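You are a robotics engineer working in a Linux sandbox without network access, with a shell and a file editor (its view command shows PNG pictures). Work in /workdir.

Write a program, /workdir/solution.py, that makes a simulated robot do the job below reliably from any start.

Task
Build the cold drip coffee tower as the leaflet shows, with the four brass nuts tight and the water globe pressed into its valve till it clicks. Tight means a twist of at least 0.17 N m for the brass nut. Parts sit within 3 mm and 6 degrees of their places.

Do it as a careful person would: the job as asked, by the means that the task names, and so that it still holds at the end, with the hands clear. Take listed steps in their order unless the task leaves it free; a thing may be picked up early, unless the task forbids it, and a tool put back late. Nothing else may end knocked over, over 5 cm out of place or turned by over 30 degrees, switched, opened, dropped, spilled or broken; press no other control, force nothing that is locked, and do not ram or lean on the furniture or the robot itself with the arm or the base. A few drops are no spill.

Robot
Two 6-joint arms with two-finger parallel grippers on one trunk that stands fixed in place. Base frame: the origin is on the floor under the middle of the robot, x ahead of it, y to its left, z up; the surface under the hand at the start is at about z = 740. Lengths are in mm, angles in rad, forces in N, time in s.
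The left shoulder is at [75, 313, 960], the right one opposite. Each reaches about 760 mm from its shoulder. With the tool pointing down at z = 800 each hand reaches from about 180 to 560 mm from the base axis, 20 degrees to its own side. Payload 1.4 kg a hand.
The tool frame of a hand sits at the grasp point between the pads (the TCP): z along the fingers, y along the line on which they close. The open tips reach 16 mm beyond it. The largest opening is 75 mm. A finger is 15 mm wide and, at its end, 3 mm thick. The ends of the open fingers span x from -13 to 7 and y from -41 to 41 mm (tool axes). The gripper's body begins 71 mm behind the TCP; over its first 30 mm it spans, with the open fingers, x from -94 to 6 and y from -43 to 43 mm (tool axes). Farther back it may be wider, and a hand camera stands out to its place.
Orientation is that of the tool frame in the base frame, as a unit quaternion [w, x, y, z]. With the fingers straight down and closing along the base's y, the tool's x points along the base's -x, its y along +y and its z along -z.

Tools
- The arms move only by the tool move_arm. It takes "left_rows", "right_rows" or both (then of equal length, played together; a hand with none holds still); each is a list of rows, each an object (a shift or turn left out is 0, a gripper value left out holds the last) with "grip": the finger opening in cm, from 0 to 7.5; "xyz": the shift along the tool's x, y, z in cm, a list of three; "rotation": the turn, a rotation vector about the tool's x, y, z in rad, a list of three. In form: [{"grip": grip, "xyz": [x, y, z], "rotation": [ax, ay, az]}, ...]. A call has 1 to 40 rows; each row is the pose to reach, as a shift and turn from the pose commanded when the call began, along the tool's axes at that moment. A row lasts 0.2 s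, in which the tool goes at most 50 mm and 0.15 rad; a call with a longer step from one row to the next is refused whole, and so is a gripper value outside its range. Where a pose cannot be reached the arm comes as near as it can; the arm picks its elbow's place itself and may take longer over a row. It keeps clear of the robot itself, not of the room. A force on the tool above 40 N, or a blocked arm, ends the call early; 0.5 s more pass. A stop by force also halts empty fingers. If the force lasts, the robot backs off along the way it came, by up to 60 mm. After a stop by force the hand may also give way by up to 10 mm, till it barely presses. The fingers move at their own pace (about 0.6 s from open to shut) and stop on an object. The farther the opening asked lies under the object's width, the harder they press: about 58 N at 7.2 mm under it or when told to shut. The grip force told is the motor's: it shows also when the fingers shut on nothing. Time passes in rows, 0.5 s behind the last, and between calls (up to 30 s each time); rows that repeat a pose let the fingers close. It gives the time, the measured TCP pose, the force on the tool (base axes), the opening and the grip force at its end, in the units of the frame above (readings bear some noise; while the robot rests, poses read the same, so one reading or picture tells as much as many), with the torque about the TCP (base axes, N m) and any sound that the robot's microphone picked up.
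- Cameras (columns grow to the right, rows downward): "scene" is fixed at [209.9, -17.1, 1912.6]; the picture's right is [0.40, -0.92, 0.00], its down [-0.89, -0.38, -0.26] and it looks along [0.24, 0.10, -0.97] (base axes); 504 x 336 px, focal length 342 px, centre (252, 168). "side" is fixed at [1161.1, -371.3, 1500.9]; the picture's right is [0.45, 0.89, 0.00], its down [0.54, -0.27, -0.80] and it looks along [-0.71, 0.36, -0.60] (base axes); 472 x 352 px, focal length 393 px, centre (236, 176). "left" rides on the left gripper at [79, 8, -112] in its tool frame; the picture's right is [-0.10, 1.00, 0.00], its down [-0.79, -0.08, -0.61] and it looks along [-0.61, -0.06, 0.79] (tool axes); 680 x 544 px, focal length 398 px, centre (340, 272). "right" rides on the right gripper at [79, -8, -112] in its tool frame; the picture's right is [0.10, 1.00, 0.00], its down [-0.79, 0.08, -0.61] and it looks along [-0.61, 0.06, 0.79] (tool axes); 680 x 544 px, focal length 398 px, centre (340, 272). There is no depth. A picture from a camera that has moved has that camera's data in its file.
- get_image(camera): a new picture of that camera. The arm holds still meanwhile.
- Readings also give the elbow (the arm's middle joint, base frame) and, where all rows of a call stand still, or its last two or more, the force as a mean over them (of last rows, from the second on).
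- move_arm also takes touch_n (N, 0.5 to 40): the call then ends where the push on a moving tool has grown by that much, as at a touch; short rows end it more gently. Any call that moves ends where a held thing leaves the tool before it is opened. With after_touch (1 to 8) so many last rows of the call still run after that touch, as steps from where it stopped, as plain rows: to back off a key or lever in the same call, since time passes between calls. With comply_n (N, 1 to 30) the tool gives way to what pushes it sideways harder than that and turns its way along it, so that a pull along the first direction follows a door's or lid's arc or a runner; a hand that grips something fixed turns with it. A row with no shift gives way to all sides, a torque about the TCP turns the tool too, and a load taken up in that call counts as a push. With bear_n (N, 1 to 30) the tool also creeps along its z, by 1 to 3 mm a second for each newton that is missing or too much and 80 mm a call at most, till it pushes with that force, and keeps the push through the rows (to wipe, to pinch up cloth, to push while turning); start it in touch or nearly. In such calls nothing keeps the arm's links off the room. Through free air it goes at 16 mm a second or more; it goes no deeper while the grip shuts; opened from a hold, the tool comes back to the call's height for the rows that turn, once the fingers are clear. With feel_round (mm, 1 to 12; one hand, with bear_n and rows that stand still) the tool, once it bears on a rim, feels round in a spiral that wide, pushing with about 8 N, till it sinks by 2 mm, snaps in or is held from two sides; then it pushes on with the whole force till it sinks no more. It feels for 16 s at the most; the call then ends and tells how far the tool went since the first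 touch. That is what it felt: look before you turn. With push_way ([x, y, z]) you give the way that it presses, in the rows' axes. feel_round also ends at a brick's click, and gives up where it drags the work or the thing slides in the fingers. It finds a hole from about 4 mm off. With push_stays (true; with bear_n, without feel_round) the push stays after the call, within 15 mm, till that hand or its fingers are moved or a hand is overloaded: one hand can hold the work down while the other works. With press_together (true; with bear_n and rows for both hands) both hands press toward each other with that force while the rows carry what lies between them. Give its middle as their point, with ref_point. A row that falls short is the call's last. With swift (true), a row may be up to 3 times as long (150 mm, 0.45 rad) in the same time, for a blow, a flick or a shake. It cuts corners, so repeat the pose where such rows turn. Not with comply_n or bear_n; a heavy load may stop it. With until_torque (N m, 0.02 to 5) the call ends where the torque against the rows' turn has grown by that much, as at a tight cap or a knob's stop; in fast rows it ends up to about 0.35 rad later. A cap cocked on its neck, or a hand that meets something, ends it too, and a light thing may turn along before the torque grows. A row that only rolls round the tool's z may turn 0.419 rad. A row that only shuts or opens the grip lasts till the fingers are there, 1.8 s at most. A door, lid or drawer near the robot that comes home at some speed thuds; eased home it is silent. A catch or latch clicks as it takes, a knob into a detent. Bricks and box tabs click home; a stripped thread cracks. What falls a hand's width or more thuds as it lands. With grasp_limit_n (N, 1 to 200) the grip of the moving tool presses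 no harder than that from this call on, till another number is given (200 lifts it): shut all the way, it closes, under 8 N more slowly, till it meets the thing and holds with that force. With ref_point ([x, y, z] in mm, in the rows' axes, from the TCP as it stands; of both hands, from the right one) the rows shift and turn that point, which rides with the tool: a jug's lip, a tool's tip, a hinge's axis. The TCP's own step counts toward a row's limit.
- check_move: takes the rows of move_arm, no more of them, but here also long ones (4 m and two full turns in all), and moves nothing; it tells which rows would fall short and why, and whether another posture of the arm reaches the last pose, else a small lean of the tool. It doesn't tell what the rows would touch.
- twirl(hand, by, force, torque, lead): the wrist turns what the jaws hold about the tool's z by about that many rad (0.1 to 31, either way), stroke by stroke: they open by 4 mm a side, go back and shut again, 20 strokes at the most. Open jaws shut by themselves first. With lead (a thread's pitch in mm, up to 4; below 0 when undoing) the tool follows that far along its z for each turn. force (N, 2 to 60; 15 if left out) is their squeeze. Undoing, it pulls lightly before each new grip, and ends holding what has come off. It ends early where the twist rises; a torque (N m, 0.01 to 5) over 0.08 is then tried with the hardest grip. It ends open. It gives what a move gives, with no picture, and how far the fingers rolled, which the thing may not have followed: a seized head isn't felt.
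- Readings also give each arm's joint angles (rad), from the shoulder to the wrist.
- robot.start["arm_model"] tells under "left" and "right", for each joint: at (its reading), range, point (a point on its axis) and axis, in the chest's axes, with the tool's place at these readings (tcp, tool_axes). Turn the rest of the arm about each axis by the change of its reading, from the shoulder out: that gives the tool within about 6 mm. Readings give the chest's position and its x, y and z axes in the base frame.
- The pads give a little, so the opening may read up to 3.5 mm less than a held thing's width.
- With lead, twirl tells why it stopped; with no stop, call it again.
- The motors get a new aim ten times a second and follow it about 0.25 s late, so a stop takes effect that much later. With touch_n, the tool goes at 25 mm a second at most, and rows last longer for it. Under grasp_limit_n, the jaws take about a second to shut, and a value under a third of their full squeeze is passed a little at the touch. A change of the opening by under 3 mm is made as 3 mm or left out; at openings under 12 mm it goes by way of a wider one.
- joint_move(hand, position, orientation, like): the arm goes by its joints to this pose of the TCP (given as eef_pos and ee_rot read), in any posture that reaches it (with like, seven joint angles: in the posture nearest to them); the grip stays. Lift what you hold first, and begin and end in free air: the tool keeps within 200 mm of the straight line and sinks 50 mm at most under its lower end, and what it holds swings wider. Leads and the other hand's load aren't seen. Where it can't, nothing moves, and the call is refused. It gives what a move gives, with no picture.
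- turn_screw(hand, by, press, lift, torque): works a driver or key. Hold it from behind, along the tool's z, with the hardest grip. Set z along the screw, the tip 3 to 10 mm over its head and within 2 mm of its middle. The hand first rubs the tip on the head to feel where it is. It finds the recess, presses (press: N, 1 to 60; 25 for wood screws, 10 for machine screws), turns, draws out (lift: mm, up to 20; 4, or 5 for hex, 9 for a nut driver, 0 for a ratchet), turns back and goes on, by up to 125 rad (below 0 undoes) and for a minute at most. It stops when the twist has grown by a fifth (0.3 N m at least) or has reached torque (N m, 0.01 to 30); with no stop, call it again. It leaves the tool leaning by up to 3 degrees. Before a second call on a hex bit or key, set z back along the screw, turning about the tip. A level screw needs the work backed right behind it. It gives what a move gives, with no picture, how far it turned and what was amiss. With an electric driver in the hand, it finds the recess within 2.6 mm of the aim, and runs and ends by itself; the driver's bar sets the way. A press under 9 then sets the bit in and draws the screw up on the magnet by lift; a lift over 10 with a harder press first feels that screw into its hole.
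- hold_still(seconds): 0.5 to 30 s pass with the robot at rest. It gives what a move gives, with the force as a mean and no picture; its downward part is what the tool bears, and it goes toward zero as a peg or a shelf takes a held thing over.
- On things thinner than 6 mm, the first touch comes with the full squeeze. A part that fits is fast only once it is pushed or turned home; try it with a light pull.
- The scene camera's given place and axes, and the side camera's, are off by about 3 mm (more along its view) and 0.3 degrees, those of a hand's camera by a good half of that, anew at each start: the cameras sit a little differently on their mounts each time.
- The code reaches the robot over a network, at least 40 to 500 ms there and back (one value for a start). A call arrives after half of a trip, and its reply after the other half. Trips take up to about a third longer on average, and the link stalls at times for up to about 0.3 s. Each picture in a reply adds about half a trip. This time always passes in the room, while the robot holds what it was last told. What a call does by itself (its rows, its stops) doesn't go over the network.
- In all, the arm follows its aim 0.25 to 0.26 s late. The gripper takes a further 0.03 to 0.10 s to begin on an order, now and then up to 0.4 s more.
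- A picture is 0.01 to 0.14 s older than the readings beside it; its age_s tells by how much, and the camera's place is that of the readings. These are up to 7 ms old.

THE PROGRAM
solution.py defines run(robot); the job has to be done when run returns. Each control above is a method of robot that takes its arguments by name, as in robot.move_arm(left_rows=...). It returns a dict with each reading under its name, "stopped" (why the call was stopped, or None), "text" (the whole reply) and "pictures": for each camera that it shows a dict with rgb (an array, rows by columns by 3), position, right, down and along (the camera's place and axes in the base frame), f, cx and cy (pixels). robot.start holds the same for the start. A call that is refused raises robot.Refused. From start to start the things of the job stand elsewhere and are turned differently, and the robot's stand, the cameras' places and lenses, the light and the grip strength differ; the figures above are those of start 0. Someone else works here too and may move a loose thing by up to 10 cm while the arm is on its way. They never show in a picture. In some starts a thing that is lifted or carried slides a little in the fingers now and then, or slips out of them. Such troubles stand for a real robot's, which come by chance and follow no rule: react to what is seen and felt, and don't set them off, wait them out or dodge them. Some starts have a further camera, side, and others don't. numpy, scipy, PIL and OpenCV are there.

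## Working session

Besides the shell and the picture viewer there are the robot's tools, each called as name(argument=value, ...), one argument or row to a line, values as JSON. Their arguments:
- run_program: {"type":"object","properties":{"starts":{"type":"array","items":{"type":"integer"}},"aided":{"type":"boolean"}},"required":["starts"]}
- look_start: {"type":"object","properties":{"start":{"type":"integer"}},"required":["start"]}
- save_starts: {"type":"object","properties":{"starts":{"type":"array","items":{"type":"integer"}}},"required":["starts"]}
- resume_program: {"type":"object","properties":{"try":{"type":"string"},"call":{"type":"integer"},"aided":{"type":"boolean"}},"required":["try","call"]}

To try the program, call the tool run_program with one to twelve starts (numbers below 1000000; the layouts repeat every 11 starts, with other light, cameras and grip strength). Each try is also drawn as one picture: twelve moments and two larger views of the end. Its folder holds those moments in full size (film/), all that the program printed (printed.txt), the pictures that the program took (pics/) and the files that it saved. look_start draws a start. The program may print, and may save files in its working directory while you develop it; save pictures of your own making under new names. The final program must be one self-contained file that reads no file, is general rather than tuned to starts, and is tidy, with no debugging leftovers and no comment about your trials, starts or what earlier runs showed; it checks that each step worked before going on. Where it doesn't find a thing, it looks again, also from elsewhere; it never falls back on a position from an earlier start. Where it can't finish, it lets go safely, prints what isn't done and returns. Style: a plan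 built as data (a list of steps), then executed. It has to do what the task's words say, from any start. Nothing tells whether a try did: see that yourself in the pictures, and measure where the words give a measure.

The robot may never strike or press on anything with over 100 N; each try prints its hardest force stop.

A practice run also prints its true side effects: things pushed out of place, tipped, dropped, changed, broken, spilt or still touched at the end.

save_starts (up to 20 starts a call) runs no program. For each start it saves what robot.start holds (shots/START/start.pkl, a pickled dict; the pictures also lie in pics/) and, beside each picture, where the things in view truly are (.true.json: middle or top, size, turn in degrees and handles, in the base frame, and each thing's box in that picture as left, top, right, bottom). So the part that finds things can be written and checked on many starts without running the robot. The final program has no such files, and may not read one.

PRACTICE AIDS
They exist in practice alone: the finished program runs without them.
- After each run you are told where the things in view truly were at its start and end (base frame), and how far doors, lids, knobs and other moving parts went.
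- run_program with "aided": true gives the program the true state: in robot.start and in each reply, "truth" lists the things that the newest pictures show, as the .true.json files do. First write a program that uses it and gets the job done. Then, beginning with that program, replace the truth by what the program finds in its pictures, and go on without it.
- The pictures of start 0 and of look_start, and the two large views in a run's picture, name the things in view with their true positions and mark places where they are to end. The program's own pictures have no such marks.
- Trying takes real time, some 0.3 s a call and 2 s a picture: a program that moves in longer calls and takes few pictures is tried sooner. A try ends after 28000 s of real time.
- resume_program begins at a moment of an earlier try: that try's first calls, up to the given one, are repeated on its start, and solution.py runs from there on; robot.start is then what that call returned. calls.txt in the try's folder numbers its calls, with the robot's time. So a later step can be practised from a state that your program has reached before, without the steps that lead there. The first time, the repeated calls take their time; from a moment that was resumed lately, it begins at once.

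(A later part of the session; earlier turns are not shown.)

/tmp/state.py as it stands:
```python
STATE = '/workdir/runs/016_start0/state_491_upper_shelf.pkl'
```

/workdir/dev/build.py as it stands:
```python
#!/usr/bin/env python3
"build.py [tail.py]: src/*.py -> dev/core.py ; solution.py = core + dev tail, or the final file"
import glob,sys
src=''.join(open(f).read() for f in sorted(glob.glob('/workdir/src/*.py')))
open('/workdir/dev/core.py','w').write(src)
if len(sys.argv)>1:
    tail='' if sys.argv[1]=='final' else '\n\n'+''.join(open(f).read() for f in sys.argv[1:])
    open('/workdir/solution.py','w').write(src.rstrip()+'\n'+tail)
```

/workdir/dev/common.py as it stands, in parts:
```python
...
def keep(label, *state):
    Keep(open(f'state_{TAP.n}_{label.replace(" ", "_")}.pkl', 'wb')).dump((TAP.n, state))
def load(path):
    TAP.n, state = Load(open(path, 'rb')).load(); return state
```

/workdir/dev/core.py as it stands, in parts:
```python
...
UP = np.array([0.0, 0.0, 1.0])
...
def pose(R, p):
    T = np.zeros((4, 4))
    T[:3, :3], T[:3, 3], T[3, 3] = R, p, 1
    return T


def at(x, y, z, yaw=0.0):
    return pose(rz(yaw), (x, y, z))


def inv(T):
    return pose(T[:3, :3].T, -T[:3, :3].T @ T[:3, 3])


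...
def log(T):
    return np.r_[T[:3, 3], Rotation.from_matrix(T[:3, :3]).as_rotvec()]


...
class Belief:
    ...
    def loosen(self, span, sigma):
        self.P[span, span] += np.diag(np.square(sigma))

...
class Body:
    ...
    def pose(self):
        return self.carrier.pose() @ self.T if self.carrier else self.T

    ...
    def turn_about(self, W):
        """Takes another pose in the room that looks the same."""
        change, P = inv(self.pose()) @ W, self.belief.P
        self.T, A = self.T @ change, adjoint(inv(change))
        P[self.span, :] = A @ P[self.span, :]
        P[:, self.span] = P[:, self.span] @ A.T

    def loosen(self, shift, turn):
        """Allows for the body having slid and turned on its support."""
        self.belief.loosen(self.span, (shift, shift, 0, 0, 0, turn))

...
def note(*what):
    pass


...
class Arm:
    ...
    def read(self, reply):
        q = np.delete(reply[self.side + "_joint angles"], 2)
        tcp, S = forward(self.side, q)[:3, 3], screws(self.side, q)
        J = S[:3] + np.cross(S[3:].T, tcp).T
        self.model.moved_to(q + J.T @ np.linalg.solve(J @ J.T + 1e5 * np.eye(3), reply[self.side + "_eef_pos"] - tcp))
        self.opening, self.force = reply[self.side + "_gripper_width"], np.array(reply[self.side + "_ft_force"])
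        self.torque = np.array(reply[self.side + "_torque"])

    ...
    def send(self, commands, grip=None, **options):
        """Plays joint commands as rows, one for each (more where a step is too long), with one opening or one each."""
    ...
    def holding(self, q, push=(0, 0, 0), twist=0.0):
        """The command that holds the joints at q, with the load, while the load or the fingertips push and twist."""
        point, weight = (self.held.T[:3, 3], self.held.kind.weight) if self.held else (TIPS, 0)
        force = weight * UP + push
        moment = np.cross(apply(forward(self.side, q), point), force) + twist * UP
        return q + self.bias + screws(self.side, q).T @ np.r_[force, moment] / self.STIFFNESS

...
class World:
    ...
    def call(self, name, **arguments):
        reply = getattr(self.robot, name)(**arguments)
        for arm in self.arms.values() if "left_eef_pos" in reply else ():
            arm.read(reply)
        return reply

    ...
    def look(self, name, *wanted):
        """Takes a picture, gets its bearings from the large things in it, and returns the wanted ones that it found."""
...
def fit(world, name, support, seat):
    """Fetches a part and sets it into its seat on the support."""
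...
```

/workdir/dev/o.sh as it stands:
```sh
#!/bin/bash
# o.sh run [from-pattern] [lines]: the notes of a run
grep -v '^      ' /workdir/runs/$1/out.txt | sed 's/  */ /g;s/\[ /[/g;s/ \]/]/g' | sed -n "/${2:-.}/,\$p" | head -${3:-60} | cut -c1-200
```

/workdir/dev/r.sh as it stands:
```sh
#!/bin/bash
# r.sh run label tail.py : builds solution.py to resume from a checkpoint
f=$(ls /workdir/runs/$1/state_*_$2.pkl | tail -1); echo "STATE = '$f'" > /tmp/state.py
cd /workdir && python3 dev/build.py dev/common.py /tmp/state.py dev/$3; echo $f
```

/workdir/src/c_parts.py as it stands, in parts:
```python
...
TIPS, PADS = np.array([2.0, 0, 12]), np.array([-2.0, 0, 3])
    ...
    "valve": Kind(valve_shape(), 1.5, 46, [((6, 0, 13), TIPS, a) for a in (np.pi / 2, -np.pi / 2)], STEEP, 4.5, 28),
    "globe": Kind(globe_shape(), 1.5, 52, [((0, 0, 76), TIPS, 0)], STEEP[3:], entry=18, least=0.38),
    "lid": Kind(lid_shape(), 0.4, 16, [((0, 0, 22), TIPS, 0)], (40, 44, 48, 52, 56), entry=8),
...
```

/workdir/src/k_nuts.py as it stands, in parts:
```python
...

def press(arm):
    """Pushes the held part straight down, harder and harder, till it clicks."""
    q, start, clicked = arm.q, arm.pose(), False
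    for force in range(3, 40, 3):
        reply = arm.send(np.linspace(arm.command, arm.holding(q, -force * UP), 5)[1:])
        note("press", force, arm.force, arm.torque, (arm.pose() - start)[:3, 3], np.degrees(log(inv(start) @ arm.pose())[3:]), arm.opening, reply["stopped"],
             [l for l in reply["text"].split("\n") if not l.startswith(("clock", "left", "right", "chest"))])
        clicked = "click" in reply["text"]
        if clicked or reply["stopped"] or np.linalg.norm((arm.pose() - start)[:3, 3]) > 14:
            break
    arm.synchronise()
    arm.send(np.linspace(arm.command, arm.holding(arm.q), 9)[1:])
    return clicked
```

```bash
cd /workdir
python3 - <<'EOF'
p='/workdir/src/k_nuts.py'; s=open(p).read()
s=s[:s.index('def press(arm)')]+'''def press(arm):
    """Pushes the held part straight down and eases off again, harder each time, till it clicks."""
    q, start = arm.q, arm.pose()
    for force in range(13, 42, 4):
        ramp = np.linspace(arm.holding(q), arm.holding(q, -force * UP), force // 3 + 2)
        reply = arm.send([*ramp, ramp[-1], ramp[-1], *ramp[::-1]])
        note("press", force, arm.force, arm.torque, (arm.pose() - start)[:3, 3], np.degrees(log(inv(start) @ arm.pose())[3:]), arm.opening, reply["stopped"],
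             [l for l in reply["text"].split("\\n") if not l.startswith(("clock", "left", "right", "chest"))], set(reply) - set(arm.world.robot.start))
        if "click" in reply["text"]:
            return True
        if reply["stopped"]:
            return False
'''
open(p,'w').write(s)
p='/workdir/src/c_parts.py'; s=open(p).read()
s=s.replace('52, [((0, 0, 76), TIPS, 0)]','52, [((0, 0, 78), PADS, 0)]')
open(p,'w').write(s)
EOF
cat > dev/x7.py <<'EOF'
@guarded
def run(robot):
    w, done = load(STATE)
    shelf = done['upper shelf']; shelf.turn_about(shelf.pose() @ at(0, 0, 0, np.pi * (shelf.T[0, 0] < 0)))
    done['valve'] = fit(w, 'valve', shelf, at(0, 0, 12)); keep('valve', w, done)
    done['globe'] = fit(w, 'globe', done['valve'], at(0, 0, 26)); keep('globe', w, done)
    for k in range(2):
        done['globe'].belief.loosen(done['globe'].span, [1, 1, 3, .01, .01, 0]); w.look('left', done['valve'], done['globe']); note(done['globe'].T[:3, 3])
    done['lid'] = fit(w, 'lid', done['globe'], at(0, 0, 76.5)); keep('lid', w, done)
EOF
dev/r.sh 016_start0 upper_shelf x7.py
```

```text
/workdir/runs/016_start0/state_491_upper_shelf.pkl
```

resume_program(
  try="016_start0",
  call=491,
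  aided=true,
)

```text
start 0: the program ran to its end; ended at 1158 s after 89 calls; force stops 0; side effects: tower lower0 on the floor; picture: runs/022_start0/film.png
truly, at the start (base frame, mm): stone tower base middle [507.0, 21.0, 754.0], turned -82.0 degrees; amber carafe middle [440.0, -147.0, 785.0], turned -102.0 degrees; dark pillar middle [390.0, 399.0, 825.0], turned -94.0 degrees; pale pillar middle [440.0, 396.0, 825.0], turned -94.0 degrees; dark pillar middle [386.0, 349.0, 825.0], turned -94.0 degrees; pale pillar middle [436.0, 346.0, 825.0], turned -94.0 degrees; dark pillar middle [383.0, 300.0, 825.0], turned -94.0 degrees; pale pillar middle [433.0, 296.0, 825.0], turned -94.0 degrees; dark pillar middle [379.0, 250.0, 825.0], turned -94.0 degrees; pale pillar middle [429.0, 246.0, 825.0], turned -94.0 degrees; tower shelf middle [635.0, 226.0, 746.0], turned -2.0 degrees; tower shelf middle [584.0, 385.0, 746.0], turned -7.0 degrees; glass grounds cup middle [659.0, -15.0, 796.0], turned -68.0 degrees; white filter disc middle [544.0, -144.0, 778.0], turned -71.0 degrees; brass drip valve middle [691.0, -90.0, 777.0], turned -68.0 degrees; globe lid middle [520.0, -346.0, 756.0], turned -79.0 degrees
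truly, at the end (base frame, mm): stone tower base middle [416.0, 11.0, 754.0], turned -57.0 degrees; amber carafe middle [416.0, 10.0, 808.0], turned -70.0 degrees; pale pillar middle [339.0, 45.0, 961.0], turned -147.0 degrees; dark pillar middle [417.0, -73.0, 829.0], turned -147.0 degrees; pale pillar middle [416.0, -73.0, 961.0], turned -147.0 degrees; dark pillar middle [416.0, 94.0, 829.0], turned -147.0 degrees; pale pillar middle [492.0, -24.0, 961.0], turned -147.0 degrees; dark pillar middle [492.0, -24.0, 829.0], turned -147.0 degrees; pale pillar middle [416.0, 94.0, 961.0], turned -147.0 degrees; tower shelf middle [416.0, 10.0, 889.0], turned -57.0 degrees; tower shelf middle [416.0, 10.0, 1011.0], turned -57.0 degrees; glass grounds cup middle [416.0, 11.0, 911.0], turned -40.0 degrees; brass drip valve middle [417.0, 9.0, 1014.0], turned -56.0 degrees; globe lid middle [416.0, 10.0, 1135.0], turned -45.0 degrees; brass nut middle [337.0, 129.0, 748.0], turned -95.0 degrees; brass nut middle [417.0, 156.0, 748.0], turned -74.0 degrees
calls 580 clock 1158.1 real 744
```

```bash
cd /workdir; dev/o.sh 022_start0 . 200 | sed 's/ \[\]//'; grep -A1 press runs/022_start0/out.txt | tail -3
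```

```text
[491 t0] fit valve right 0.86 65.0
[496 t991] pick miss [0.67 -0.38 -0.9] [-0.02 0.35 0.14]
[497 t992] closed 45.2 [0.55 -1.32 -1.05] [0.05 0.39 0.19]
[498 t995] lifted 45.2 [-6. -1.3 -2.9]
[509 t1024] aligned [-1.27 0.12 0.05] [0.21 -0.12 0.24]
[512 t1033] gap [0.09 0.39 0.19] [0.03 0.03 -0.01] [0.1 0.4 1.]
[513 t1036] gap [0.38 0.57 -0.07] [0.05 -0.07 0.01] [-3.7 -3.7 -3.3]
[514 t1036] gap [0.78 0.69 0.33] [0.1 -0.15 0.03] [0.8 -0.6 -0.8]
[518 t1039] placed valve [0.25 -0.15 -0.02] [-0.02 0.07 0.17]
[518 t1039] fit globe right 0.59 72.0
[523 t1049] pick miss [2.05 -1.46 -0.57] [0.08 0.44 0.01]
[527 t1058] closed 50.8 [-3.99 0.14 0.66] [-0.37 -0.82 0.1]
[528 t1060] lifted 50.6 [-0.1 0. -3.8]
[537 t1075] aligned [-1.13 -0.18 -1.44] [-0.26 0.04 0.03]
[541 t1086] gap [-0.05 1.35 2.71] [0.6 0. -0.01] [2.5 2. 1.3]
[542 t1089] gap [-0.45 1.8 1.54] [0.35 -0.01 0.04] [-1.9 -2. -1.3]
[542 t1089] gap [-0.45 1.8 1.54] [0.35 -0.01 0.04] [-1.9 -2. -1.3]
[543 t1091] gap [0.56 1.79 1.2] [0.33 0.08 0.08] [1.3 1.1 2.6]
[543 t1091] gap [0.56 1.79 1.2] [0.33 0.08 0.08] [1.3 1.1 2.6]
[544 t1092] gap [0.7 2.04 2.03] [0.43 0.07 0.03] [-0.1 -0.2 -1.]
[545 t1096] press 13 [-3.4 -2.3 -4.] [0.04 -0.08 0.] [-0.32 0.45 -0.17] [-0.07 0.02 -0.14] 50.6 None {"right joints allow a turn about the tool's z of"}
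[546 t1100] press 17 [-3.7 -2.2 -4.5] [-0.01 -0.13 -0.04] [0.42 0.8 -0.35] [-0.24 0.06 -0.09] 50.6 None {"right joints allow a turn about the tool's z of"}
[547 t1104] press 21 [0.1 -0.1 -2.1] [0.07 -0.08 0.07] [-0.22 0.61 0.07] [-0.07 -0.01 -0.15] 50.6 None {"right joints allow a turn about the tool's z of"}
[548 t1109] press 25 [3.6 2.5 3.2] [-0.15 0.15 0.03] [-0.04 0.26 -1.15] [-0.16 0.01 -0.23] 50.6 None ['heard: snap'] {'heard', "right joints allow a turn about the tool's z of"}
[549 t1112] press 29 [-4.1 -3.3 1.1] [-0.17 0.23 0.05] [4.35 5.66 -1.36] [-0.57 -1.47 -0.94] 50.8 stopped in row 13 (right hand): the arm was blocked; the commanded pose is now the measured one ['stop
[554 t1116] placed globe [0.12 0.91 0.13] [0.6 0.07 0.19]
[555 t1116] [0.08 0.59 26.31]
[556 t1116] [0.13 0.28 26.34]
[556 t1116] fit lid right 0.69 52.0
[561 t1126] pick miss [-0.2 0.24 0.02] [-0.12 0.02 -0.07]
[562 t1128] closed 14.8 [-0.5 -0.25 0.31] [-0.02 -0.13 -0.06]
[563 t1129] lifted 14.8 [-0.2 -0.3 -3.9]
[573 t1150] aligned [0.69 0.65 0.3] [-0.02 -0.09 0.18]
[574 t1152] gap [-0.18 0.12 2.07] [0.44 -0.15 0.24] [3.8 3. 4.1]
[575 t1154] gap [-0.73 0.63 -0.65] [-0.18 -0.03 0.28] [-0.3 -1.3 0.5]
[576 t1155] gap [-0.15 0.67 0.05] [-0.17 0. 0.23] [-4.6 -3.1 -4.9]
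[580 t1158] placed lid [0.89 0.12 0.] [0.13 -0.03 0.01]
[548 t1109] press 25 [3.6 2.5 3.2] [-0.15  0.15  0.03] [-0.04  0.26 -1.15] [-0.16  0.01 -0.23] 50.6 None ['heard: snap'] {'heard', "right joints allow a turn about the tool's z of"}
[549 t1112] press 29 [-4.1 -3.3  1.1] [-0.17  0.23  0.05] [ 4.35  5.66 -1.36] [-0.57 -1.47 -0.94] 50.8 stopped in row 13 (right hand): the arm was blocked; the commanded pose is now the measured one ['stops so far: 1', 'stopped in row 13 (right hand): the arm was blocked; the commanded pose is now the measured one'] {'stops so far', "right joints allow a turn about the tool's z of", 'stopped in row 13 (right hand)'}
      right globe ok 0.57 s2 n142 d[ 1.6  0.4 -0.4]
```

```bash
cd /workdir && ls . src dev && wc -l src/*.py
```

```text
.:
dev
pics
runs
shots
solution.py
src
start0
v

dev:
__pycache__
an.py
build.py
cal.py
common.py
core.py
dry.py
err.pkl
err2.pkl
fake.py
geo.py
kin.py
kin0.py
ld.py
m.py
o.sh
r.sh
rec.py
replay.py
s.py
t.py
t2.py
tunes.py
vis.py
x1.py
x2.py
x3.py
x4.py
x5.py
x6.py
x7.py
x8.py

src:
a_geom.py
b_shape.py
c_parts.py
d_view.py
e_world.py
f_arm.py
g_room.py
h_find.py
i_hand.py
j_base.py
k_nuts.py
z_plan.py
  156 src/a_geom.py
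  122 src/b_shape.py
  164 src/c_parts.py
  190 src/d_view.py
  160 src/e_world.py
  236 src/f_arm.py
   81 src/g_room.py
   86 src/h_find.py
  170 src/i_hand.py
  141 src/j_base.py
  104 src/k_nuts.py
   18 src/z_plan.py
 1628 total
```

```bash
cd /workdir && cat src/a_geom.py src/b_shape.py src/c_parts.py
```

```text
"""Builds the cold drip coffee tower.

Every part is known by its shape and is tracked by its edges in the pictures. One Kalman filter
holds the places of the parts together with the errors of the arms and cameras, so each look
also calibrates the hand that took it. PLAN, at the end of the file, lists the leaflet's steps.
Lengths are in mm and angles in rad; a pose is a 4 x 4 matrix.
"""
import itertools
from dataclasses import dataclass

import cv2
import numpy as np
from scipy.spatial import ConvexHull
from scipy.spatial.distance import cdist
from scipy.spatial.transform import Rotation

TABLE = 740.0
UP = np.array([0.0, 0.0, 1.0])


class Trouble(Exception):
    """A step did not come out as it should."""


# ---------------------------------------------------------------------------------- geometry

def rx(a):
    c, s = np.cos(a), np.sin(a)
    return np.array([[1, 0, 0], [0, c, -s], [0, s, c]])


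def ry(a):
    c, s = np.cos(a), np.sin(a)
    return np.array([[c, 0, s], [0, 1, 0], [-s, 0, c]])


def rz(a):
    c, s = np.cos(a), np.sin(a)
    return np.array([[c, -s, 0], [s, c, 0], [0, 0, 1]])


def pose(R, p):
    T = np.zeros((4, 4))
    T[:3, :3], T[:3, 3], T[3, 3] = R, p, 1
    return T


def at(x, y, z, yaw=0.0):
    return pose(rz(yaw), (x, y, z))


def inv(T):
    return pose(T[:3, :3].T, -T[:3, :3].T @ T[:3, 3])


def exp(x):
    """The pose of a shift and a rotation vector."""
    return pose(cv2.Rodrigues(np.array(x[3:], float))[0], x[:3])


def log(T):
    return np.r_[T[:3, 3], Rotation.from_matrix(T[:3, :3]).as_rotvec()]


def adjoint(T):
    """Carries a small shift and turn from the frame T into the frame that T is given in."""
    R, p = T[:3, :3], T[:3, 3]
    return np.block([[R, np.cross(p, R.T).T], [np.zeros((3, 3)), R]])


def apply(T, points):
    return np.asarray(points) @ T[:3, :3].T + T[:3, 3]


def shifted(T, by):
    return pose(T[:3, :3], T[:3, 3] + by)


def unit(v):
    return v / np.maximum(np.linalg.norm(v, axis=-1, keepdims=True), 1e-9)


def wrap(a, period=2 * np.pi):
    return (a + period / 2) % period - period / 2


def yaw_of(T):
    return np.arctan2(T[1, 0] - T[0, 1], T[0, 0] + T[1, 1])


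def lean_of(T):
    return np.arccos(np.clip(T[2, 2], -1, 1))


def hand_pose(point, heading, tilt):
    """A hand with level jaws whose fingers lean from straight down towards the heading."""
    return pose(rz(heading) @ ry(np.pi - tilt), point)


# -------------------------------------------------------------------------------- kinematics

SIDE = {"left": -1.0, "right": 1.0}
JOINT_LOW = np.array([-2.583, -1.536, 0.035, -1.536, 0.035, -2.059])
JOINT_HIGH = np.array([3.019, 2.059, 3.054, 1.536, 3.107, 2.059])
UPPER_ARM, FOREARM, WRIST, HAND = 264.0, np.array([-60.0, 0, 245]), 74.0, np.array([44.0, 0, 166.3])


def shoulder(side):
    return np.array([60.0, -300 * SIDE[side], 960.0])


def frames(side, q):
    """The frames of the six links, each at its joint, and of the tool."""
    s, out = SIDE[side], []
    R, p = np.eye(3), shoulder(side)
    for step, turn in (((0, 0, 0), rz(s * q[0])), ((20, 0, 0), ry(q[1])), ((0, 0, UPPER_ARM), ry(q[2])),
                       (FOREARM, ry(q[3])), ((0, 0, WRIST), rx(s * (q[4] - np.pi / 2))),
                       ((0, 0, 0), rz(s * q[5])), (HAND, np.eye(3))):
        p, R = p + R @ step, R @ turn
        out.append(pose(R, p))
    return out


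def forward(side, q):
    return frames(side, q)[-1]


def axes(side, F):
    """The directions of the joints' axes, given the links' frames."""
    s = SIDE[side]
    return np.array([s * F[0][:3, 2], F[1][:3, 1], F[2][:3, 1], F[3][:3, 1], s * F[4][:3, 0], s * F[5][:3, 2]])


def screws(side, q):
    """How the tool moves with each joint, as columns of shift (at the origin) and turn."""
    F = frames(side, q)
    return np.c_[np.cross([T[:3, 3] for T in F[:6]], axes(side, F)), axes(side, F)].T


def inverse(side, T):
    """The joints for a tool pose, and the room (rad) that they leave to their limits and to full stretch."""
    s, fore = SIDE[side], np.linalg.norm(FOREARM)
    wrist = T[:3, 3] - T[:3, :3] @ HAND - shoulder(side)
    swing = np.arctan2(wrist[1], wrist[0])
    M = rz(-swing) @ T[:3, :3]
    pitch = wrap(np.arctan2(M[0, 2], M[2, 2]) - 2.1) + 2.1
    out, up = np.hypot(wrist[0], wrist[1]) - 20 - WRIST * np.sin(pitch), wrist[2] - WRIST * np.cos(pitch)
    cosine = (out ** 2 + up ** 2 - UPPER_ARM ** 2 - fore ** 2) / (2 * UPPER_ARM * fore)
    bend = np.arccos(np.clip(cosine, -1, 1))
    q2 = np.arctan2(out, up) - np.arctan2(fore * np.sin(bend), UPPER_ARM + fore * np.cos(bend))
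    q3 = bend + np.arctan2(-FOREARM[0], FOREARM[2])
    q = np.array([s * swing, q2, q3, pitch - q2 - q3, np.pi / 2 - s * np.arcsin(np.clip(M[1, 2], -1, 1)),
                  s * np.arctan2(M[1, 0], M[1, 1])])
    return q, min(np.min(q - JOINT_LOW), np.min(JOINT_HIGH - q), 1.2 * (0.99 - cosine))


# ------------------------------------------------------------------------------------ shapes

def circle(r, z, n=36):
    a = np.arange(n) * 2 * np.pi / n
    return np.c_[r * np.cos(a), r * np.sin(a), np.full(n, float(z))]


def rectangle(a, b, z, r=0.0):
    """The corners of an a by b rectangle at height z, rounded with radius r."""
    return np.array([[sx * (a / 2 - r) + r * np.cos(t + k * np.pi / 2), sy * (b / 2 - r) + r * np.sin(t + k * np.pi / 2), z]
                     for k, (sx, sy) in enumerate(((1, 1), (-1, 1), (-1, -1), (1, -1)))
                     for t in (np.linspace(0, np.pi / 2, 5) if r else [0])])


def fence(a, b, z=0.0):
    """Points all along the sides of an a by b rectangle."""
    corners = rectangle(a, b, z)
    return np.vstack([np.linspace(p, q, 5)[1:] for p, q in zip(corners, np.roll(corners, 1, 0))])


def square(a, z):
    return rectangle(a, a, z)


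def lathe(*profile, n=36):
    """The corners of a turned part whose profile is given as radius, height, radius, height ..."""
    return np.vstack([circle(r, z, n) for r, z in zip(profile[::2], profile[1::2])])


def box(x, y, z):
    return np.array(list(itertools.product(x, y, z)), float)


class Solid:
    """A convex lump: its faces as planes, a ball around it, and points spread over its skin."""

    def __init__(self, corners, opaque=True):
        self.hull, self.opaque = ConvexHull(corners), opaque
        planes = self.hull.equations
        self.planes = planes[np.unique(np.round(planes, 3), axis=0, return_index=True)[1]]
        self.middle = (corners.min(0) + corners.max(0)) / 2
        self.radius = np.linalg.norm(corners - self.middle, axis=1).max()

    def skin(self, spacing):
        points = [self.hull.points[self.hull.vertices]]
        for corners in self.hull.points[self.hull.simplices]:
            n = int(np.linalg.norm(corners - np.roll(corners, 1, 0), axis=1).max() / spacing * 2) + 1
            points.append(np.array([(i, j, n - i - j) for i in range(n + 1) for j in range(n + 1 - i)]) @ corners / n)
        points = np.vstack(points)
        return points[np.unique(np.round(points / spacing), axis=0, return_index=True)[1]]

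    def distance(self, points):
        """A lower bound of each point's distance; negative inside."""
        return (points @ self.planes[:, :3].T + self.planes[:, 3]).max(-1)

    def hides(self, eye, points):
        towards = (points - eye) @ self.planes[:, :3].T
        t = -(self.planes[:, :3] @ eye + self.planes[:, 3] + 0.5) / np.where(np.abs(towards) < 1e-9, 1e-9, towards)
        return np.where(towards < 0, t, 0).max(1) < np.where(towards >= 0, t, 1).min(1)


class Shape:
    """Convex solids, and samples along the edges that a camera can find.

    A sample is a point, its edge's direction, the normals of the two faces that meet there, and
    whether the edge is a crease, which shows also where it is not part of the outline.
    """

    def __init__(self, step=3.0, spacing=9.0):
        self.step, self.spacing, self.edges, self.solids, self._skin = step, spacing, np.zeros((0, 13)), [], None
        self.paints, self.period = [], 0.0

    def edge(self, a, b, first=UP, second=UP, crease=True):
        n = max(1, round(np.linalg.norm(b - a) / self.step))
        samples = [np.r_[a + (b - a) * (i + 0.5) / n, unit(b - a), first, second, crease] for i in range(n)]
        self.edges = np.vstack([self.edges] + samples)
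        return self

    def rim(self, loop, facing=UP):
        """A closed edge that is seen from one side; from all sides if it faces nowhere."""
        for a, b in zip(loop, np.roll(loop, -1, 0)):
            self.edge(a, b, facing, facing)
        return self

    def lump(self, *loops, opaque=True):
        """A solid whose edges are not looked for."""
        self.solids.append(Solid(np.vstack(loops), opaque))
        return self

    def outline(self, *loops, creases=True, where=lambda a, b: True):
        hull = ConvexHull(np.vstack(loops))
        normals = hull.equations[:, :3]
        for i, corners in enumerate(hull.simplices):
            for k, j in enumerate(hull.neighbors[i]):
                a, b = hull.points[np.delete(corners, k)]
                if j > i and normals[i] @ normals[j] < 0.99999 and where(a, b):
                    self.edge(a, b, normals[i], normals[j], creases and normals[i] @ normals[j] < 0.8)
        return self

    def solid(self, *loops, opaque=True, **options):
        return self.lump(*loops, opaque=opaque).outline(*loops, **options)

    def paint(self, colour, *points):
        """Level points at which a colour shows from above."""
        self.paints.append((colour, np.vstack(points)))
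        return self

    def repeats(self, period):
        """The turn after which the shape looks the same; it is 0 for a round one."""
        self.period = period
        return self

    def skin(self):
        if self._skin is None:
            self._skin = np.vstack([solid.skin(self.spacing) for solid in self.solids])
        return self._skin


def upright_edges(a, b):
    return abs(a[2] - b[2]) > 0.1


# ------------------------------------------------------------------------------------- parts
# A part's origin is the middle of the face on which it rests.

CORNERS = [np.array([x, y, 0.0]) for x in (70, -70) for y in (45, -45)]
SLOTS = (75, 25, -25, -75)

# Mean and spread of the logarithms of brightness, red over green and blue over green, against the table's.
COLOURS = {"table": ((-0.08, 0.0, 0.0), (0.22, 0.04, 0.04)), "stone": ((-0.4, 0.08, 0.18), (0.25, 0.05, 0.05)),
           "brown": ((-0.5, 0.39, -0.1), (0.35, 0.06, 0.07)), "wood": ((-0.05, 0.25, -0.17), (0.22, 0.05, 0.08)),
           "brass": ((-0.3, 0.33, -0.8), (0.5, 0.13, 0.27)), "amber": ((-0.45, 0.22, -0.27), (0.22, 0.07, 0.13)),
           "white": ((0.45, 0.11, 0.11), (0.15, 0.05, 0.05)), "glass": ((0.07, 0.02, 0.11), (0.15, 0.04, 0.035))}


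def base_shape():
    shape = Shape().solid(rectangle(174, 124, 0, 5.75), rectangle(174, 124, 24, 5.75))
    shape.outline(lathe(45.15, 24, 45.15, 30.25)).rim(circle(40.05, 24))
    for corner in CORNERS:
        shape.rim(square(11.1, 23.5) + corner)
    return shape.paint("stone", fence(160, 110, 24), circle(25, 24, 6)).paint("table", fence(200, 150)).repeats(np.pi)


def shelf_shape():
    shape = Shape().solid(rectangle(170, 120, 0, 6), rectangle(170, 120, 12, 6)).rim(circle(22.1, 12))
    for corner in CORNERS:
        shape.rim(square(14.75, 12) + corner)
    shape.paint("brown", fence(160, 110, 12), circle(32, 12, 8)).paint("table", circle(10, 0, 6))
    return shape.paint("table", fence(186, 136)).repeats(np.pi)


def dark_pillar_shape():
    shape = Shape().solid(square(20, 0), square(20, 120))
    shape.solid(square(11, 120), square(11, 143), square(6.5, 146))
    return shape.solid(square(11, 0), square(11, -11), square(6.5, -14)).repeats(np.pi / 2)


def pale_pillar_shape():
    shape = Shape().solid(square(20, 0), square(20, 110))
    return shape.solid(square(11, 110), square(11, 118)).solid(lathe(3, 118, 3, 132, n=12)).repeats(np.pi / 2)


def pillar_rack_shape():
    shape = Shape().solid(rectangle(190, 90, 0, 6), rectangle(190, 90, 19, 6))
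    shape.paint("wood", fence(180, 80, 19)).paint("table", fence(224, 124)).paint("wood", box(SLOTS, (25,), (115,)))
    return shape.paint("brown", box(SLOTS, (-25,), (100,))).paint("brown", box(SLOTS, (-25,), (140,))).repeats(2 * np.pi)


def glass_rack_shape():
    shape = Shape().solid(rectangle(244, 72, 0, 6), rectangle(244, 72, 40, 6))
    shape.paint("wood", box((-114, -45, -25, 25), (-29, 29), (40,))).paint("brass", circle(19, 46, 8))
    return shape.paint("glass", circle(35, 78, 12) + (82, 0, 0)).paint("table", fence(280, 110)).repeats(2 * np.pi)


def vessel(body, neck, top, creases, opaque):
    """A turned glass body with a straight neck of that radius up to its top."""
    shape = Shape().solid(lathe(*body), creases=creases, opaque=opaque)
    return shape.solid(lathe(neck, body[-1], neck, top), creases=False, opaque=False, where=upright_edges).rim(circle(neck, top), 0 * UP)


def carafe_shape():
    shape = vessel((37.8, 0, 39, 1.2, 39, 44.2, 23, 67), 23, 90.3, creases=False, opaque=True)
    return shape.paint("amber", circle(31, 40, 12), circle(12, 40, 4)).paint("table", circle(54, 35, 12))


def globe_shape():
    shape = vessel((13.2, 0, 39, 19.5, 39, 51, 26, 68.5), 26, 84.5, creases=True, opaque=False)
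    return shape.lump(lathe(12, 0, 12, -18), opaque=False)


def cup_shape():
    shape = Shape().solid(lathe(27.25, 0, 27.25, 62.3), creases=False, opaque=False, where=upright_edges)
    shape.rim(circle(27.25, 62.3), 0 * UP).solid(lathe(27.5, 44.3, 27.5, 56.3))
    return shape.lump(lathe(19, 0, 19, -10, 4, -30), opaque=False)


def filter_shape():
    shape = Shape().solid(lathe(24, 0, 24, 4)).solid(lathe(2.5, 4, 2.5, 62, n=12)).solid(lathe(7.1, 62, 7.1, 74, 5.1, 76, n=16))
    return shape.paint("white", circle(16, 4, 12)).paint("table", circle(32, 0, 12))


def valve_shape():
    shape = Shape().solid(lathe(25, 0, 25, 4)).solid(lathe(17, 4, 17, 22)).lump(lathe(19, 0, 19, -10, 4, -28))
    return shape.solid(apply(pose(ry(np.pi / 2), (0, 0, 13.7)), lathe(4.7, 24.3, 4.7, 29.2, n=16))).repeats(2 * np.pi)


def lid_shape():
    shape = Shape().solid(lathe(28.2, 8, 28.2, 12.5)).solid(lathe(8, 12.5, 8, 30.2, 6, 32.2, n=20)).solid(lathe(20.5, 0, 20.5, 8))
    return shape.paint("brown", circle(21, 12, 12)).paint("brass", circle(3, 26, 4)).paint("table", circle(38, 6, 12))


def nut_shape():
    shape = Shape(step=2.0).solid(lathe(11.9, 0, 11.9, 10.4)).lump(lathe(9, 10.4, 7, 13.5, 2, 15.5))
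    return shape.paint("brass", circle(7, 9, 8)).paint("table", circle(22, 4, 12))


@dataclass
class Kind:
    """What is known of a kind of part.

    A grip is a point of the part, the point of the tool that goes there, and the hand's heading in
    the part's frame; width is the part's width there and play the room left beside each finger.
    Entry is how far above its seat the part first meets what takes it, and push the force that
    seats it. Least is the share of its edges that a picture must show.
    """
    shape: Shape
    weight: float = 0.0
    width: float = 0.0
    grips: tuple = ()
    tilts: tuple = (16, 23, 30, 37, 44, 51)
    play: float = 9.0
    entry: float = 0.0
    push: float = 2.0
    landmark: bool = False
    least: float = 0.45


TIPS, PADS = np.array([2.0, 0, 12]), np.array([-2.0, 0, 3])
STEEP = (23, 30, 37, 44, 51, 58, 65, 72, 80, 88)

KINDS = {
    "base": Kind(base_shape(), landmark=True),
    "pillar rack": Kind(pillar_rack_shape(), landmark=True),
    "glass rack": Kind(glass_rack_shape(), landmark=True),
    "carafe": Kind(carafe_shape(), 1.2, 46, [((0, 0, 77), TIPS, 0)], entry=6.3, least=0.4),
    "dark pillar": Kind(dark_pillar_shape(), 0.35, 20, [((0, 0, z), PADS, 0) for z in (95, 108)], STEEP, 6.5, 14, 4, True),
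    "pale pillar": Kind(pale_pillar_shape(), 0.3, 20, [((0, 0, z), PADS, 0) for z in (84, 97)], STEEP, 6.5, 14, 4, True),
    "shelf": Kind(shelf_shape(), 1.6, 40, [((0, y, 8), TIPS, 0) for y in (-40, 40)], entry=26, push=3, landmark=True),
    "cup": Kind(cup_shape(), 0.7, 55, [((0, 0, 50), PADS, 0)], STEEP, entry=30),
    "filter": Kind(filter_shape(), 0.3, 14, [((0, 0, 68), TIPS, 0)], entry=58, push=1),
    "nut": Kind(nut_shape(), 0.4, 24, [((0, 0, 7.7), TIPS, 0)], play=7, entry=3.4),
    "valve": Kind(valve_shape(), 1.5, 46, [((6, 0, 13), TIPS, a) for a in (np.pi / 2, -np.pi / 2)], STEEP, 4.5, 28),
    "globe": Kind(globe_shape(), 1.5, 52, [((0, 0, 78), PADS, 0)], STEEP[3:], entry=18, least=0.38),
    "lid": Kind(lid_shape(), 0.4, 16, [((0, 0, 22), TIPS, 0)], (40, 44, 48, 52, 56), entry=8),
}


def finger_shape(s):
    """A finger of the shut hand in the tool frame; s is the sign of its side."""
    def cut(z, back, thick):
        return box((back, 4), (0, s * thick), (z,))
    shape = Shape().lump(cut(16.5, -4, 2.5), cut(-8, -19, 9))
    return shape.lump(cut(-8, -19, 9), cut(-44, -51, 23), cut(-58, -68, 27)).lump(cut(-56, -72, 27), cut(-68, -92, 27))


def palm_shape(side):
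    shape = Shape(spacing=14.0).lump(box((-94, 6), (-43, 43), (-62, -84))).lump(box((-92, -70), (-15, 15), (-84, -112)))
    shape.lump(apply(mount(side), box((-13, 13), (-13, 13), (-25, -1))), opaque=False)
    return shape.lump(lathe(29, -84, 29, -190, n=12) + (-44, 0, 0)).lump(box((70, -20), (-10, 10), (-116, -126)), opaque=False)


def wrist_shape():
    return Shape(spacing=24.0).lump(box((-105, 35), (-36, 36), (40, 106))).lump(box((-36, 36), (-45, 45), (-36, 40)))


def link_shape(start, end):
    return Shape(spacing=30.0).lump(box((-38, 38), (-42, 42), (-36, 36)) + start, box((-34, 34), (-40, 40), (0,)) + end)


def mount(side):
    """Where a hand's camera sits in the tool frame."""
    s = SIDE[side]
    R = np.array([[0.098 * s, 0.995, 0], [-0.787, 0.077 * s, -0.612], [-0.609, 0.06 * s, 0.791]]).T
    return pose(Rotation.from_matrix(R).as_matrix(), (79, -7.6 * s, -112))
```

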